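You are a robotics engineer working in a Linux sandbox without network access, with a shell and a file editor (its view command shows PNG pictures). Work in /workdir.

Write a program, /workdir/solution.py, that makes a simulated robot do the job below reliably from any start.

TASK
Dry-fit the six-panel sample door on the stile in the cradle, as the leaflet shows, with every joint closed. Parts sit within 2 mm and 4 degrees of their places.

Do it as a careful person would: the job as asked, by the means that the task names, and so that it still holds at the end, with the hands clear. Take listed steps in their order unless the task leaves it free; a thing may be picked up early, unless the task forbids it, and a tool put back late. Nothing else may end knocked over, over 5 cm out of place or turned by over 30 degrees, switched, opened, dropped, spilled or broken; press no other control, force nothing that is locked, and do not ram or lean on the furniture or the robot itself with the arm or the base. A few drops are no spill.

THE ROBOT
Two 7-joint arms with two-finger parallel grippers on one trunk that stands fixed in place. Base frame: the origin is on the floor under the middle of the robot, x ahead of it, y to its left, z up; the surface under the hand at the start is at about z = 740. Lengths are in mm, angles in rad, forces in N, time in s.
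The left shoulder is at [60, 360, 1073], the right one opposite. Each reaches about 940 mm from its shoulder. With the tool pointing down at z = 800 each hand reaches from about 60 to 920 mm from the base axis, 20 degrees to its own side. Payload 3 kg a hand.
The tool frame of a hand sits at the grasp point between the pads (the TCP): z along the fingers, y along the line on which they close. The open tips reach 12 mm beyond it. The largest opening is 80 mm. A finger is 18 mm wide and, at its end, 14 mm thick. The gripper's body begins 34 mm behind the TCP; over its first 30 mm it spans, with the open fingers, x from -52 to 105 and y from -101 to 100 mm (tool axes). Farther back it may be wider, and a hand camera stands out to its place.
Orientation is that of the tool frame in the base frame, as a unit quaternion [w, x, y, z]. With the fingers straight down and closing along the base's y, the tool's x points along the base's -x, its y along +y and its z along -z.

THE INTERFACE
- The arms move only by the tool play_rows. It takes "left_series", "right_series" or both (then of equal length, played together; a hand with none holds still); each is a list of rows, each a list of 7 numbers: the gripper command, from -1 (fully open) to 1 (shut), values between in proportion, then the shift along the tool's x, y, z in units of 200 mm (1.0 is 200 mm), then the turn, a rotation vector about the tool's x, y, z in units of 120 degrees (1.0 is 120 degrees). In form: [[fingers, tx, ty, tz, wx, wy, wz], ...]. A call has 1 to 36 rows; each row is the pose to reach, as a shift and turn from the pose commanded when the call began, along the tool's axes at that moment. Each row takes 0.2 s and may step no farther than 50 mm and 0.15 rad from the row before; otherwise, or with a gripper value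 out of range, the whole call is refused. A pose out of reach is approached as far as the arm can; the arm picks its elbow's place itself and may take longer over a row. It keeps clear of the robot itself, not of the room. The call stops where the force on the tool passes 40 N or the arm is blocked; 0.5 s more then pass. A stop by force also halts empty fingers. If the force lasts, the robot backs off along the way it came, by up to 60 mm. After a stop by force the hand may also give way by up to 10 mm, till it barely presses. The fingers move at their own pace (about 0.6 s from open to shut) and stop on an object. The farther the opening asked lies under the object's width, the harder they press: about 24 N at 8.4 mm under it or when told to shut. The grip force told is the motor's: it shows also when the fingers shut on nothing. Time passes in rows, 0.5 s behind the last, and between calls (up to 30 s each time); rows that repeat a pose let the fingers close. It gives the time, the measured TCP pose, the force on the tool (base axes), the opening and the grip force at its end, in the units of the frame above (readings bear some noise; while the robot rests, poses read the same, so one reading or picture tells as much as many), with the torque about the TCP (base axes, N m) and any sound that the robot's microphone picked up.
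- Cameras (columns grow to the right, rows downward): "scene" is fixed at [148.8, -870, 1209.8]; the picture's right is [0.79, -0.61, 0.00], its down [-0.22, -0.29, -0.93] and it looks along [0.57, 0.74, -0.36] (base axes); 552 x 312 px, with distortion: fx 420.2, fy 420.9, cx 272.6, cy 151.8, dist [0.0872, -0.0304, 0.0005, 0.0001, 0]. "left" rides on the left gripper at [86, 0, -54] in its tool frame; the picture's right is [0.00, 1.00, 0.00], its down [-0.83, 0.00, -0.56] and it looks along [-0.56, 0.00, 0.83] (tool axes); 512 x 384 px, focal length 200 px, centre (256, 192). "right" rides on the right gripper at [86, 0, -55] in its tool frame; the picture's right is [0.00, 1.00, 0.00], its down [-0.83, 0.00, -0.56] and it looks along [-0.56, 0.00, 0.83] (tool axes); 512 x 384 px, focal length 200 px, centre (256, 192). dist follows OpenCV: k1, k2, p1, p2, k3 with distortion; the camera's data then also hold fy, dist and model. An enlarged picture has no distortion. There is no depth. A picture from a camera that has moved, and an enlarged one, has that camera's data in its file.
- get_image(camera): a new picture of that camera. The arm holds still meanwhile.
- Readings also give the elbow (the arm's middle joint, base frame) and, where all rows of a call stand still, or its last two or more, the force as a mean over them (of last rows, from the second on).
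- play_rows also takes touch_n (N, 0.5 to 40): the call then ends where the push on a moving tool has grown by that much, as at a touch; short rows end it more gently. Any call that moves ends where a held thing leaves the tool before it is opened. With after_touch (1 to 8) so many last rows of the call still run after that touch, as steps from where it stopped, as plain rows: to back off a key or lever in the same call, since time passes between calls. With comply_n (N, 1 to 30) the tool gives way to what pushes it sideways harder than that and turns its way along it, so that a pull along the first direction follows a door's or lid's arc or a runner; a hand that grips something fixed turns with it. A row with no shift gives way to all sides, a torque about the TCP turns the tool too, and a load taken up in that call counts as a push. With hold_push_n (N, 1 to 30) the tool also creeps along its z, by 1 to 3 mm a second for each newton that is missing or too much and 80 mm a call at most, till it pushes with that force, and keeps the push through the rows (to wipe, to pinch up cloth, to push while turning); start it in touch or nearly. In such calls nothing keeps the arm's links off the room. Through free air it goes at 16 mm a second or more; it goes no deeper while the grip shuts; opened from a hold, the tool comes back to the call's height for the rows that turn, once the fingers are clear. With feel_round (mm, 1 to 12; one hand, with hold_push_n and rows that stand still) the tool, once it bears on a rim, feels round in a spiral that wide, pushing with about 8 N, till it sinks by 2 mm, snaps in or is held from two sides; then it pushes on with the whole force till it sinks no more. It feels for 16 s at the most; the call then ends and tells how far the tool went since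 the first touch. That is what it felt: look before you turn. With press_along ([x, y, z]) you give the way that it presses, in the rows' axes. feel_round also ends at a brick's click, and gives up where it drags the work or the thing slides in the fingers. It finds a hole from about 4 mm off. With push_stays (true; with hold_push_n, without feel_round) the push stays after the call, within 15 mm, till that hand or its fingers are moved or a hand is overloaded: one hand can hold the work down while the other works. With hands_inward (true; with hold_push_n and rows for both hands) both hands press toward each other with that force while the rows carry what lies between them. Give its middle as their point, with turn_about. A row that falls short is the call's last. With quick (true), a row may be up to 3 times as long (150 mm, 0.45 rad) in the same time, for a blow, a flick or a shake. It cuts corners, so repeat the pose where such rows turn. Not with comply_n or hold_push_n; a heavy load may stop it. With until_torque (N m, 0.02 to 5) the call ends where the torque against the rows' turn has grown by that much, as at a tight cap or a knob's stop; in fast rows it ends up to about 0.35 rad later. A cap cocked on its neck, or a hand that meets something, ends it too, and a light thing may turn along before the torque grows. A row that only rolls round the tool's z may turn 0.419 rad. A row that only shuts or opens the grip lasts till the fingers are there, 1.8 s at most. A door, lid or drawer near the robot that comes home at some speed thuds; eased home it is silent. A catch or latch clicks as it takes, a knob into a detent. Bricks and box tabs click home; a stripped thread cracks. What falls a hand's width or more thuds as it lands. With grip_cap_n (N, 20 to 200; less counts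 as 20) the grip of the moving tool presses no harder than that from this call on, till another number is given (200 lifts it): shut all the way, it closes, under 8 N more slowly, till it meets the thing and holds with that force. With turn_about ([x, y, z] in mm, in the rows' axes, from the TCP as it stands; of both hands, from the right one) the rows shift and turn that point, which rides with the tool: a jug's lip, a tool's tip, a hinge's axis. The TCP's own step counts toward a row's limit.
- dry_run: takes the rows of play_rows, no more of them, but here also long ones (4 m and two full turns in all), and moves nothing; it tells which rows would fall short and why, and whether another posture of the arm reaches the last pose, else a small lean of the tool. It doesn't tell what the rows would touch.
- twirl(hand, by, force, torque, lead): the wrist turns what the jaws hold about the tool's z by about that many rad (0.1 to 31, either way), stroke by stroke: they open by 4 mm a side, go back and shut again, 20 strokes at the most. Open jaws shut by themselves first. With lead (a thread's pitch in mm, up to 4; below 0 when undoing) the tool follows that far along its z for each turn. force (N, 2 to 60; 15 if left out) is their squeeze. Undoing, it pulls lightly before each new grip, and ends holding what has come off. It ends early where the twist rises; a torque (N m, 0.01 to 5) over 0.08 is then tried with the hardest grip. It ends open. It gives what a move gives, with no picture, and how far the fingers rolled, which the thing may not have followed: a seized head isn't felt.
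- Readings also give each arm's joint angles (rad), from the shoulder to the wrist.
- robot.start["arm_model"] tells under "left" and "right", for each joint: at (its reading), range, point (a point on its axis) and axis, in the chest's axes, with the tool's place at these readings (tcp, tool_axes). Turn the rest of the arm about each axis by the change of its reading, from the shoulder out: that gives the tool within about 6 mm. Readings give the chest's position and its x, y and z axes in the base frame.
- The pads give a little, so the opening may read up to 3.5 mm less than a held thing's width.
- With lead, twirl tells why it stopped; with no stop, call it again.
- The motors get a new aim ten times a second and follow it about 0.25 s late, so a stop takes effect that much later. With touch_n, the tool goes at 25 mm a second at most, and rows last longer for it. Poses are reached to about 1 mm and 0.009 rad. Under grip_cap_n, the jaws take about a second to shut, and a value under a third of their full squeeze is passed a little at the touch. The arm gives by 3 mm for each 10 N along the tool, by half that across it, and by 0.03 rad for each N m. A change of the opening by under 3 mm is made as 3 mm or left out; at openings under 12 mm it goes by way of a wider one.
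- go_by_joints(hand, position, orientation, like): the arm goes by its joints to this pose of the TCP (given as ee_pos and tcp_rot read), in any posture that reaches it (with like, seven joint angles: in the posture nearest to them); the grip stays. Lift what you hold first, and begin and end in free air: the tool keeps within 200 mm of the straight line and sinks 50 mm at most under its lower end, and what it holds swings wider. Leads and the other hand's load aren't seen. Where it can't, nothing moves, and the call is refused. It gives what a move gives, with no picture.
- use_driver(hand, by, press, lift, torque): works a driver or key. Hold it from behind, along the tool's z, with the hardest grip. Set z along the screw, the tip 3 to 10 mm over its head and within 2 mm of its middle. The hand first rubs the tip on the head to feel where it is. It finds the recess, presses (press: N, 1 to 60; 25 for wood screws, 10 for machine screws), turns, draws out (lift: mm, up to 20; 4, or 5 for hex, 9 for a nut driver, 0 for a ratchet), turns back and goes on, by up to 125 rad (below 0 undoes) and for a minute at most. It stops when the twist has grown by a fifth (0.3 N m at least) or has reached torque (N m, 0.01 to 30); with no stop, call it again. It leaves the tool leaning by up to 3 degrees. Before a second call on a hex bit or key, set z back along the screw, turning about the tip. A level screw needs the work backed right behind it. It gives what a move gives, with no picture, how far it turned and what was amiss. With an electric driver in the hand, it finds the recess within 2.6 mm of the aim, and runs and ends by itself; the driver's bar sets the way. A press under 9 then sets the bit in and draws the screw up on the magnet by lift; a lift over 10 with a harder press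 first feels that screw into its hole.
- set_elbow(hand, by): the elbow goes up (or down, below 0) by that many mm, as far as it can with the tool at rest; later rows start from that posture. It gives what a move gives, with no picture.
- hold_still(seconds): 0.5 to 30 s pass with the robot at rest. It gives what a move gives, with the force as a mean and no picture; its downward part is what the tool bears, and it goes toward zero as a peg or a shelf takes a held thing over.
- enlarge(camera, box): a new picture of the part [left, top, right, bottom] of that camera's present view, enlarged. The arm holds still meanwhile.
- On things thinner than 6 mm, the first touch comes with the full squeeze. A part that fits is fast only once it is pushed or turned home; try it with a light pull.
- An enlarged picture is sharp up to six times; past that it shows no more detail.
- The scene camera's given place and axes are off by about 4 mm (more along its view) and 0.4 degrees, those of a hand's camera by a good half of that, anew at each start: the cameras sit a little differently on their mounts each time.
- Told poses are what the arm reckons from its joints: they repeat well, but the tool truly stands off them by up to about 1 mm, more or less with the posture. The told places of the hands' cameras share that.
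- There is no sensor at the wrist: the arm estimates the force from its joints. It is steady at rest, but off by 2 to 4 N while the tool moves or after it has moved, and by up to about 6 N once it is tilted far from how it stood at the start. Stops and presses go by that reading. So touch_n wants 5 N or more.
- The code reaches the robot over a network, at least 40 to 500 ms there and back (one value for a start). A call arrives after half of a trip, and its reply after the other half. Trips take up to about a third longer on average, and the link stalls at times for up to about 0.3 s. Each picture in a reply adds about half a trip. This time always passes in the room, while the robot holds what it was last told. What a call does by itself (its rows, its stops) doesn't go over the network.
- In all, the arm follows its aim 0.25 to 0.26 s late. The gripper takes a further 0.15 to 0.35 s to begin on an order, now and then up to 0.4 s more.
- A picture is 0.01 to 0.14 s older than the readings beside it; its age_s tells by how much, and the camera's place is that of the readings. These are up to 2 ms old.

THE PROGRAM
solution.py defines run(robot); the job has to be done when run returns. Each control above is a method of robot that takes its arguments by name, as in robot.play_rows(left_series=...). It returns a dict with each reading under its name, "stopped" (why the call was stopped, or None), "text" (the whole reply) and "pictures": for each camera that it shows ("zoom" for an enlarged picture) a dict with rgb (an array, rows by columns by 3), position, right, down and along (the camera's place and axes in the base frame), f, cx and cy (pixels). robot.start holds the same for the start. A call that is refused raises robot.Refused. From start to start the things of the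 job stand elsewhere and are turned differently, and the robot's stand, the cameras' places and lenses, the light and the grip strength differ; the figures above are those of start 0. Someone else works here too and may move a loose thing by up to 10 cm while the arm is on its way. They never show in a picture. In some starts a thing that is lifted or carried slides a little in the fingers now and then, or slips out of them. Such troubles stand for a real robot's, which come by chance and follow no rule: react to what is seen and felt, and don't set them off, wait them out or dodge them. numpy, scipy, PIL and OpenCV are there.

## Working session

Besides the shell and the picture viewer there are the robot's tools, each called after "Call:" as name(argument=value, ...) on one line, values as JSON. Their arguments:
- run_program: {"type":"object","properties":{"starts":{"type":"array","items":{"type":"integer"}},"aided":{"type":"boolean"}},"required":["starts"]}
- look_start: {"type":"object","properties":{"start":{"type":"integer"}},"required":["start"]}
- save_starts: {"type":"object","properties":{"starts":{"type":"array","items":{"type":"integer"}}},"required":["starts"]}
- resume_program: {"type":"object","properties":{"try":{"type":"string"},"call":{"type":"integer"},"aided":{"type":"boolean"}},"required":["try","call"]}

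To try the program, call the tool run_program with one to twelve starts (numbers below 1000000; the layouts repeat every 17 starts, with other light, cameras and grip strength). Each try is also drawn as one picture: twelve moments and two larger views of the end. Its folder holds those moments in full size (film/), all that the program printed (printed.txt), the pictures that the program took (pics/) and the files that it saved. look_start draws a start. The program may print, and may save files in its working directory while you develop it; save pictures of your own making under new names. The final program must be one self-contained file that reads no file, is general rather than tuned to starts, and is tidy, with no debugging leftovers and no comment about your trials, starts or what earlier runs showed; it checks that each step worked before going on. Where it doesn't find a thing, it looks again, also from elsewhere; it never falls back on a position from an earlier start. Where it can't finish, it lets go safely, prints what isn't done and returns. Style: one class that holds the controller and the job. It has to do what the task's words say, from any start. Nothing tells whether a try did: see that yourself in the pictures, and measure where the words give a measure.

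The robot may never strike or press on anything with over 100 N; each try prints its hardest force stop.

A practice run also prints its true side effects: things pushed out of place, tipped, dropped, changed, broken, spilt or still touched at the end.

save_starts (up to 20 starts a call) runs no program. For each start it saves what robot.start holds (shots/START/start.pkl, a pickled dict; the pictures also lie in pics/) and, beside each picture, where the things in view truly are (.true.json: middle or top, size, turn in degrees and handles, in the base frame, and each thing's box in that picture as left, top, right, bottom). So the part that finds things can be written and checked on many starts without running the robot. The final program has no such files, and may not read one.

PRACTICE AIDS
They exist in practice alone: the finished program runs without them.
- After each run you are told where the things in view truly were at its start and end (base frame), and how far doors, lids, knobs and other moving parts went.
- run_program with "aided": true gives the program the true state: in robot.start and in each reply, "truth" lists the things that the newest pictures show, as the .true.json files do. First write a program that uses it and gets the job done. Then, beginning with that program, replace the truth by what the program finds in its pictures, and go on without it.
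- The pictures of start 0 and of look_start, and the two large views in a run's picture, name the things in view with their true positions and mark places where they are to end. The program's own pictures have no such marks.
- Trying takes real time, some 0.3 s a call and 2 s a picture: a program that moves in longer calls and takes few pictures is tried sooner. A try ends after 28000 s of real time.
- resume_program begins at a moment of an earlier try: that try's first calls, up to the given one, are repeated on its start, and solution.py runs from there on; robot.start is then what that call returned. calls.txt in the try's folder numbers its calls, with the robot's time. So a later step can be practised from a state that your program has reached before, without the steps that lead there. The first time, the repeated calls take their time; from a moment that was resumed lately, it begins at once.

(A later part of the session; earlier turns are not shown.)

```bash
cd /workdir/dev; cat p9_act.py
```

```text
    # ------------------------------------------------------------ handling

    def close_on(self, hand, thing, grasp):
        """Goes in from the drawn-back pose and shuts the fingers on the part."""
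        tool = thing.pose @ grasp.meet
        self.glide(hand, tool @ shift(z=-BACK), step=8)
        if self.move(hand, tool, step=4, touch_n=10):
            self.settle(hand, tool, 0.4)
            self.set_fingers(hand, 0)
            if -4.5 < self.gap(hand) - grasp.width < 2.5:
                self.width[hand] = float(grasp.width)
                self.held[hand] = thing, inv(grasp.tool)
                return
        self.set_fingers(hand, max(grasp.opening, min(self.gap(hand) + PLAY, 80)))
        self.move(hand, tool @ shift(z=-BACK), step=8)
        raise Mishap(f"the {hand} hand got no hold of the {thing.kind}", thing.pose[:3, 3])

    def let_go(self, hand):
        del self.held[hand]
        for _ in range(2):
            self.set_fingers(hand, min(max(self.opening[hand] + 4, self.width[hand] + PLAY), 80))
            if self.gap(hand) > self.width[hand] + 3:
                break
        self.move(hand, self.aim[hand] @ shift(z=-15), step=3)
        self.glide(hand, self.aim[hand] @ shift(z=15 - BACK), step=10)

    def measure_hold(self, hand, pictures, landmarks=()):
        """Measures how the part sits in the fingers; tells whether that is still much as it was."""
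        thing, grip = self.held[hand]

        def measure(wide):
            self.held[hand], thing.pose = (thing, grip), self.tool(hand) @ grip
            share = self.track(thing, pictures, self.tool(hand) @ shift(z=PAD), landmarks, wide)
            return share, max(apart(grip, self.held[hand][1]))

        share, slid = measure(wide=False)
        if share < 0.75:
            share, slid = measure(wide=True)
        if share > SURE and slid < 4:
            return True
        if share < 0.8 or slid > 12:
            pictures = [picture for bearing in (-40, 40) for picture in self.view_towards(
                thing.pose[:3, 3], bearing, 30, 230, apply(thing.pose, thing.shape.at[::9]))] + [self.picture(hand)]
            share, slid = measure(wide=True)
            if share < (SURE if slid < 12 else 0.75):
                self.doubted.add(thing)
                raise Mishap(f"the {thing.kind} is not where it should be in the {hand} hand")
        return False

    def check_hold(self, hand):
        """Like measure_hold, by the hand's own camera, and only if the part looks out of place."""
        pictures = [self.picture(hand)]
        return evidence(self.held[hand][0], self.things, pictures)[1] > 0.7 or self.measure_hold(hand, pictures)

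    def sight(self, hand, thing):
        """Makes sure, from close by, that a part lies where it was last seen; gives the small move to where it is."""
        before = thing.pose
        self.find_again(thing, [self.picture(hand)])
        if np.greater(apart(before, thing.pose), 5).any():
            raise Mishap(f"the {thing.kind} has been moved", thing.pose[:3, 3])
        return thing.pose @ inv(before)

    def pick_up(self, hand, thing, grasp):
        self.park(OTHER[hand])
        self.set_fingers(hand, grasp.opening)
        self.travel(hand, grasp.q[0])
        self.sight(hand, thing)
        self.fumbles = 0
        if clearance(solid_of([thing]), solid_of(t for t in self.loose() if t is not thing)) < 3:
            self.stirred.append(thing.pose[:3, 3])
        self.close_on(hand, thing, grasp)
        self.unfit(thing)
        self.glide(hand, shift(z=20) @ self.aim[hand], step=4)
        self.glide(hand, shift(z=RISE - 20) @ self.aim[hand], step=10)
        self.check_hold(hand)

    def hand_over(self, giver, thing, plan):
        taker = OTHER[giver]
        self.park(taker)
        self.travel(giver, plan.postures[0])
        self.set_fingers(taker, plan.taker.width + PLAY)
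        self.travel(taker, plan.postures[1])
        if self.measure_hold(giver, [self.picture(giver), self.picture(taker)]):
            self.close_on(taker, thing, Record(meet=plan.taker.tool, tool=plan.taker.tool, width=plan.taker.width,
                                               opening=self.opening[taker]))
            self.let_go(giver)
            self.park(giver)
            self.check_hold(taker)

    def lay_down(self, hand, thing, spot=None):
        """Lowers the held part till it touches the table: on spot or on a free spot."""
        grasp = self.grasp_held(hand)
        if thing in self.doubted or not (spot := spot or self.resting(hand, thing, grasp)):
            return self.abandon(hand, thing)
        over = shift(z=RISE) @ spot.pose @ grasp.tool
        q, cost = self.reach(hand, np.array([[over, spot.pose @ grasp.tool]]), self.room())
        self.park(OTHER[hand])
        self.travel(hand, q[0, 0] if np.isfinite(cost[0]) else spot.q[2])
        self.move(hand, shift(z=-RISE - 2) @ over, step=4, touch_n=8)
        self.let_go(hand)
        self.behind = None
        self.find_again(thing, [self.picture(hand)])

    def abandon(self, hand, thing):
        """Sets the held part down by feel, as it hangs: where it already rests, or else on a clear spot near by."""
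        start, pose = self.tool(hand), thing.pose
        self.doubted.add(thing)
        self.aim[hand] = start
        if self.move(hand, shift(z=-8) @ start, step=2, touch_n=8):
            self.park(OTHER[hand])
            load = [(pose, thing.shape.boxes), (start, hand_boxes(self.gap(hand), BACK))]
            down = shift(z=self.table - 15 - min(apply(T, block(*box.T))[:, 2].min() for T, boxes in load for box in boxes))
            moves = frame(p=list(itertools.product(range(-270, 91, 30), range(-180, 181, 30), [15])))
            others = join(solid_of(t for t in self.things if t is not thing), self.ghost())
            gaps = clearance(join(*[solid(down @ moves @ T, boxes) for T, boxes in load]), others, 60)
            spots, (low, high) = (moves @ pose)[:, :2, 3], self.floor_space
            costs = np.minimum(self.reach(hand, np.stack([moves @ start, down @ moves @ start], 1), others)[1], 15)
            costs += length(moves[:, :2, 3]) / 100 - gaps / 6 + length(spots - spots.clip(low + 50, high - 50)) / 3
            self.move(hand, shift(z=15) @ start, moves[costs.argmin()] @ start, step=5, touch_n=8)
            self.move(hand, shift(z=-20) @ down @ self.aim[hand], step=4, touch_n=8)
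        self.things.remove(thing)
        self.stirred.append(thing.pose[:3, 3])
        self.let_go(hand)

    def rub(self, hand, by, force, **options):
        """Presses down with the fingertips, then moves them level while they press."""
        start = self.aim[hand]
        self.move(hand, *[start] * 6, frame(p=by) @ start, hold_push_n=force, press_along=(-start[2, :3]).tolist(), **options)

    def drag(self, thing, way):
        hand = way.hand
        self.park(OTHER[hand])
        self.set_fingers(hand, way.opening)
        self.travel(hand, way.posture)
        tips = self.sight(hand, thing) @ way.tips
        self.glide(hand, shift(z=8) @ tips, step=8)
        self.move(hand, shift(z=-8) @ tips, step=2, touch_n=5)
        top = self.tool(hand)[2, 3]
        for leg in np.diff(way.corners, axis=0):
            for _ in range(count := int(np.ceil(length(leg) / 50))):
                if self.tool(hand)[2, 3] > top - 6:   # else the part has toppled or the fingers are off it
                    self.rub(hand, leg / count, 7, step=4)
        thing.pose = frame(p=(self.tool(hand) - tips)[:3, 3] * (1, 1, 0)) @ thing.pose
        self.move(hand, shift(z=45) @ self.aim[hand], step=6)
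        self.aim[hand] = self.tool(hand)
        self.stirred.append(thing.pose[:3, 3])

    def insert(self, hand, thing, place, fitting):
        """Lines the held part up over its place, lowers it in and lets go; leaves off if it slides in the fingers."""
        flip = min(thing.shape.flips, key=lambda f: apart(self.seat(place) @ f, fitting.pose)[1])
        swept, gates = [self.limb(hand, q) for q in fitting.q], [place.entry + 5] + [place.entry - 16] * (place.entry > 20)

        def tool_at(height, nudge=(0, 0)):
            return shift(z=height) @ self.seat(place) @ shift(*nudge) @ flip @ inv(self.held[hand][1])

        def height():
            return self.tool(hand)[2, 3] - tool_at(0)[2, 3]

        def line_up(gate, nudge):
            spot = self.seat(place)[:3, 3] + (gate + thing.shape.low[2] + 8) * UP
            self.settle(hand, tool_at(gate))
            for _ in range(3):
                pictures = self.joint_views(thing, spot, avoid=swept) + [self.picture(hand)]
                if not self.measure_hold(hand, pictures, list(self.fitted.values())):
                    return False
                off = apply(tool_at(gate) @ self.held[hand][1], thing.shape.corners) - apply(thing.pose, thing.shape.corners)
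                self.settle(hand, tool_at(gate, nudge), 0.15)
                if length(off).max() < 2:
                    break
            return True

        def lower(nudge):
            """Tells whether the part went in; None if the grasp no longer serves."""
            for gate in gates:
                if not line_up(gate, nudge):
                    return None
                fits = self.fittings(hand, pick_from(self.grasp_held(hand), None), place, self.room(), [flip])
                if not len(fits.cost):
                    return None
                release = fits.pose[0, 2, 3] - self.seat(place)[2, 3]
                goal = gates[-1] if gate != gates[-1] else release - 2 * (release < 1)
                self.move(hand, shift(z=goal - gate) @ self.aim[hand], step=2, touch_n=9)
                if height() > max(goal, place.releases[-1]) + 2.5:
                    return False
            return True

        self.park(OTHER[hand])
        self.travel(hand, fitting.q[2])
        if not self.check_hold(hand):
            return
        if not self.move(hand, tool_at(gates[0]), step=4, touch_n=9):
            self.move(hand, shift(z=15) @ self.aim[hand], step=5)
            if not self.measure_hold(hand, self.joint_views(thing, thing.pose[:3, 3], avoid=swept) + [self.picture(hand)]):
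                return
        for nudge in ((0, 0), (0, 0), (0, 0.8), (0, -0.8), (0.8, 0), (-0.8, 0)):
            outcome, reached = lower(nudge), height()
            if outcome:
                self.let_go(hand)
                return self.seat_home(place, thing, reached)
            self.move(hand, shift(z=gates[0] + (20 if outcome is None else 6) - reached) @ self.aim[hand], step=5)
            if outcome is None:
                return
        raise Mishap(f"the {thing.kind} does not go in")

    def seat_home(self, place, thing, highest):
        """Looks whether a part has gone all the way in, and presses it down if not."""
        proud = []
        for bearing in (0, -25, 25, 0, -25, 25):
            if self.look_into(place, thing, highest, bearing) > 0.75:
                error = to_twist(inv(self.door @ shift(*place.seat[:3, 3])) @ thing.pose @ frame(place.seat[:3, :3].T))
                lopsided = error[4] * thing.shape.high[0]
                proud.append(error[2] + abs(lopsided))
                if proud[-1] < (1.2 if len(proud) == 1 else 2) and length(error[:2]) < 3:
                    thing.pose = level(thing.pose) if place is BASE else self.seat(place)
                    self.fitted[place], self.impasses = thing, 0
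                    return
                if len(proud) > 3 and proud[-1] > proud[-4] - 2:
                    break
                self.press(thing, -np.clip(lopsided / 2, -0.7, 0.7), max(proud[-1], 0))
        raise Mishap(f"the {thing.kind} is not in its place", thing.pose[:3, 3])

    def press(self, thing, side, depth):
        """Presses a part down by depth with the shut fingertips, at that share of the way to its end."""
        top = apply(frame(self.door[:3, :3], thing.pose[:3, 3]), thing.shape.high * (side, 0, 1))
        tips = fingertip_poses(top, self.door[:3, 0], (0, -25, 25, -45, 45, -65, 65, -85, 85), (0, -20, 20, -40, 40))
        paths = np.stack([shift(z=15) @ tips @ shift(z=-30), shift(z=8) @ tips, shift(z=-depth) @ tips], 1)
        paths = paths[clearance(solid(paths, hand_boxes(0)), self.room(thing), 4).min(1) > 2]
        hand, q, best = self.handier(paths, self.room(thing))
        if hand:
            start, over, home = paths[best]
            self.park(OTHER[hand])
            self.set_fingers(hand, 0)
            self.travel(hand, q[0])
            self.glide(hand, over, step=8)
            self.move(hand, shift(z=-7) @ home, step=2, touch_n=15)
            if BASE not in self.fitted:   # an end that rides on the cradle's stop has to slip off it
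                self.rub(hand, -6 * side * self.door[:3, 0], 10, step=0.5, rest=8)
            self.move(hand, over, start, step=8)

    # ------------------------------------------------------------ the job

    def open_places(self):
        """The empty places of the first step that isn't done."""
        return next((places for step in STEPS if (places := [p for p in step if p not in self.fitted])), [])

    def due(self):
        """The open places with the parts that may go there; the stile that lies groove down is kept for the top."""
        pairs = [(place, t) for place in self.open_places() for t in self.things
                 if t.kind == place.kind and t not in self.fitted.values()]
        return pairs if BASE in self.fitted else sorted(pairs, key=lambda pair: -pair[1].pose[2, 2])[:1]

    def height_over(self, place, thing):
        """How high a part stands over its seat if it is on its way in, else None."""
        for flip in thing.shape.flips:
            error = to_twist(inv(self.seat(place) @ flip) @ thing.pose)
            height = thing.pose[2, 3] - self.seat(place)[2, 3]
            if length(error[:2]) < 5 and length(error[3:]) < 0.15 and -3 < height < place.entry:
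                return height
        return None

    def ways_to_lift(self, thing, around):
        """A few hands and grasps that can lift a part; the squarest and cheapest come first."""
        for lean in LEANS:
            ways = []
            for hand, picks in self.pickings(thing, around, lean).items():
                choice = [pick_from(picks, np.argsort(picks.cost)[:1]), best_few(picks, 3, self.random)]
                ways += [(hand, pick_from(few, k)) for few in choice for k in range(len(few.cost))]
            yield from sorted(ways, key=lambda way: way[1].cost)

    def handy(self, thing, around, pose=None):
        """Whether a part can be lifted with ease."""
        return any(sum((p.cost < 6).sum() for p in self.pickings(thing, around, lean, pose).values()) > 2 for lean in LEANS[:2])

    def in_the_way(self):
        """The parts that have to be brought forward before the door grows."""
        if self.behind is None:
            around = join(self.room(*self.loose()), self.ghost())
            self.behind = [t for t in self.loose() if clearance(solid_of([t]), self.ghost()) < 5
                           or t.pose[0, 3] > self.door[0, 3] - 160 and not self.racked(t) and not self.handy(t, around)]
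        return [t for t in self.behind if t in self.loose()]

    def racked(self, thing):
        """Whether a part stands in the panel holder."""
        return thing.kind.endswith("panel") and thing.pose[2, 2] ** 2 > 0.9 and any(
            t.kind == "panel holder" and clearance(solid_of([thing]), solid_of([t])) < 3 for t in self.things)

    def lift_aside(self, thing, shun=NOTHING):
        """Lifts a part and lays it down on a free spot; tells whether there was a way."""
        for hand, grasp in self.ways_to_lift(thing, self.room(thing)):
            if thing.shifts < 6 and (spot := self.resting(hand, thing, grasp, shun)) and spot.cost < 25:
                thing.shifts += 1
                self.pick_up(hand, thing, grasp)
                self.lay_down(hand, thing, spot)
                return True
        return False

    def open_up(self, thing):
        """Takes out a rail that bars the way to a part behind the door, while nothing stands between the rails."""
        rails = [t for place, t in self.fitted.items() if place in STEPS[1]]
        if not rails or len(self.fitted) > len(rails) + 2 or thing.pose[0, 3] < self.door[0, 3]:
            return False
        handy = functools.partial(self.handy, thing, self.room(thing, *rails))
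        return (handy() or self.dragging(thing, handy, rails)) and any(
            map(self.lift_aside, sorted(rails, key=lambda t: abs(t.pose[1, 3] - thing.pose[1, 3]))))

    def set_aside(self, thing, shun=NOTHING):
        """Moves a part to where it is easy to lift, or out of the shunned space; tells whether there was a way."""
        def clear(pose):
            return clearance(solid(pose, thing.shape.boxes), shun, 40) > 30

        around = self.room(thing)
        handy = functools.partial(self.handy, thing, around)
        if thing.shifts > 5:
            return False
        if self.lift_aside(thing, shun):
            return True
        if len(shun):
            way = self.dragging(thing, lambda pose: clear(pose) and handy(pose)) or self.dragging(thing, clear)
        else:
            way = not handy() and self.dragging(thing, handy)
        if way:
            thing.shifts += 1
            self.drag(thing, way)
        return bool(way)

    def unblock(self, thing):
        """Sets aside a neighbour that keeps a part from being lifted or slid out; tells whether there was a way."""
        others = [t for t in self.loose() if t is not thing and not self.racked(t)]
        if self.handy(thing, self.room(thing)):
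            return False
        around = self.room(thing, *others)
        lifted = join(*solid(frame(p=np.outer((0, 15, 40), UP)) @ thing.pose, thing.shape.boxes))
        needs = [join(lifted, solid(thing.pose @ meet, hand_boxes(opening, BACK)))
                 for lean in LEANS for picks in self.pickings(thing, around, lean).values()
                 for few in [best_few(picks, 12, self.random)] for meet, opening in zip(few.meet, few.opening)]
        if not self.handy(thing, around) and (
                way := self.dragging(thing, functools.partial(self.handy, thing, around), others)):
            needs.append(join(*solid(frame(p=waypoints(way.corners)) @ thing.pose, thing.shape.boxes)))
        blocked = [([t for t in others if clearance(solid_of([t]), need) < 8], need) for need in needs]
        return any(self.set_aside(t, need) for blockers, need in sorted(blocked, key=lambda b: len(b[0]))[:4] for t in blockers)

    def carry_on(self, hand, thing):
        """Takes the part in the hand one stage nearer to its place, or lays it down if there is no way."""
        for place in [place for place, part in self.due() if part is thing] * 3 * (self.fumbles < 3 and thing not in self.doubted):
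            if plan := self.plan(thing, place, {hand: pick_from(self.grasp_held(hand), None)}):
                return self.insert(hand, thing, place, plan.fitting) if plan.fitting else self.hand_over(hand, thing, plan)
        self.lay_down(hand, thing)

    def fetch(self, pairs):
        """Picks up the part that gets to its place most easily; tells whether there was one."""
        for lean in LEANS:
            plans = [(thing, plan) for place, thing in pairs
                     if (plan := self.plan(thing, place, self.pickings(thing, self.room(thing), lean)))]
            if plans:
                thing, plan = min(plans, key=lambda p: p[1].cost)
                self.pick_up(plan.hand, thing, plan.grasp)
                return True
        return False

    def advance(self):
        """Does the next thing that needs doing; tells whether there was a way."""
        for hand in HANDS:
            self.back_off(hand)
        if CRADLE not in self.fitted:
            return self.take_stock()
        for hand, (thing, _) in list(self.held.items()):
            self.carry_on(hand, thing)
            return True
        while self.stirred:
            self.survey(self.stirred.pop())
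        for thing in self.loose():
            if thing.kind in ("stile", "bottom rail", "frieze rail", "top rail") and not thing.examined:
                self.examine(thing)
        self.sort_rails()
        for place, thing in self.due():
            if (height := self.height_over(place, thing)) is not None and thing.shifts < 6:
                thing.shifts += 3
                self.seat_home(place, thing, height)
                return True
        self.tolerance = np.inf
        behind, due = self.in_the_way(), self.due()
        last = [(place, thing) for place, thing in due if behind == [thing]]
        for parts, pairs in ((sorted(behind, key=lambda t: t in [t for _, t in due]), last), ([t for _, t in due], due)):
            for self.tolerance in (6, 6, 9, np.inf):
                if self.fetch(pairs) or any(map(self.set_aside, parts)) or any(map(self.unblock, parts)):
                    return True
            if any(map(self.open_up, parts)):
                return True
        self.impasses += 1
        if self.impasses <= 2:
            self.survey()
        return self.impasses <= 2

    def take_stock(self):
        """The first look round: the things, the table and the stile that may already lie in the cradle."""
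        self.survey()
        if "cradle" in self.lacking():
            return False
        self.table = np.median([apply(t.pose, t.shape.corners)[:, 2].min() for t in self.things if not t.kind.endswith("panel")])
        borne = np.concatenate([apply(t.pose, t.shape.corners if t.kind in FIXTURES else np.zeros((1, 3))) for t in self.things])
        cradle = self.fitted[CRADLE] = next(t for t in self.things if t.kind == "cradle")
        x, y = cradle.pose[:2, 3]
        half = abs(borne[:, 1] - y).max() - 40
        self.floor_space = np.array([(borne[:, 0].min(), y - half), (x, y + half)])
        cradle.pose = level(cradle.pose @ turn(2, 180 * (cradle.pose[0, 1] < 0)))
        for stile in (t for t in self.things if t.kind == "stile" and length(t.pose[:3, 3] - cradle.pose[:3, 3]) < 6):
            self.examine(stile)
            if stile.pose[2, 2] > 0.99:
                stile.pose, self.fitted[BASE] = level(stile.pose), stile
        return True

    def note(self, mishap):
        print(f"Trouble: {mishap}.")
        self.fumbles += 1
        if mishap.spot is not None:
            self.stirred.append(mishap.spot)

    def finish(self):
        """Lays down what is still held, clears the hands and says what isn't done."""
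        for hand in HANDS * 2:
            try:
                self.back_off(hand)
                if hand in self.held:
                    self.lay_down(hand, self.held[hand][0])
                self.park(hand)
            except Mishap as mishap:
                self.note(mishap)
        undone = [place.kind for step in STEPS for place in step if place not in self.fitted]
        print(f"Not fitted: {', '.join(undone)}." if undone else "The door is fitted.")

    def run(self):
        mishaps = 0
        for _ in range(150):
            try:
                if mishaps > 12 or not self.open_places() or not self.advance():
                    break
            except Mishap as mishap:
                self.note(mishap)
                mishaps += 1
        self.finish()


def run(robot):
    DoorFitter(robot).run()
```

```bash
cd /workdir/dev; cat ed.py; awk 'length>120{print FILENAME":"FNR": "length}' p*.py | tr '\n' ' '; echo; nproc; free -g; df -h /workdir | tail -1; python3 -c "import pyflakes" ; python3 -c "import pycodestyle"; python3 -c "import black"; python3 --version
```

```text
def sub(f,a,b,n=1):
    s=open(f).read(); assert a in s,(f,a); open(f,'w').write(s.replace(a,b) if n==0 else s.replace(a,b,n))
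def cut(f,a,b,new):
    s=open(f).read(); i=s.index(a); j=s.index(b,i) if b else len(s); open(f,'w').write(s[:i]+new+s[j:])
p2_shapes.py:57: 131 p2_shapes.py:59: 166 p2_shapes.py:147: 125 p2_shapes.py:155: 130 p2_shapes.py:174: 123 p3_vision.py:89: 122 p4_arm.py:80: 123 p4_arm.py:106: 130 p4b_grasps.py:28: 123 p5_find.py:31: 139 p5_find.py:32: 121 p5_find.py:57: 125 p5_find.py:165: 123 p5_find.py:195: 121 p5_find.py:206: 123 p5_find.py:266: 121 p5_find.py:274: 129 p5_find.py:298: 127 p5_find.py:304: 123 p5_find.py:324: 130 p5_find.py:332: 137 p6_motion.py:116: 123 p6_motion.py:168: 125 p6_motion.py:199: 121 p6_motion.py:205: 121 p7_look.py:12: 127 p7_look.py:16: 122 p7_look.py:19: 127 p7_look.py:36: 134 p7_look.py:57: 132 p7_look.py:83: 121 p7_look.py:84: 131 p7_look.py:98: 124 p7_look.py:167: 129 p8_plan.py:25: 122 p8_plan.py:38: 131 p8_plan.py:49: 127 p8_plan.py:58: 141 p8_plan.py:62: 123 p8_plan.py:89: 131 p8_plan.py:98: 124 p9_act.py:113: 124 p9_act.py:129: 126 p9_act.py:152: 123 p9_act.py:167: 125 p9_act.py:194: 123 p9_act.py:273: 128 p9_act.py:341: 128 p9_act.py:345: 131 p9_act.py:347: 123 p9_act.py:384: 121 p9_act.py:400: 129 p9_act.py:401: 129 
2
               total        used        free      shared  buff/cache   available
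Mem:               3           0           3           0           0           3
Swap:              0           0           0
/dev/vda        252G   11G   72G  13% /
Python 3.13.15Traceback (most recent call last):
  File "<string>", line 1, in <module>
    import pyflakes
ModuleNotFoundError: No module named 'pyflakes'
Traceback (most recent call last):
  File "<string>", line 1, in <module>
    import pycodestyle
ModuleNotFoundError: No module named 'pycodestyle'
Traceback (most recent call last):
  File "<string>", line 1, in <module>
    import black
ModuleNotFoundError: No module named 'black'
```

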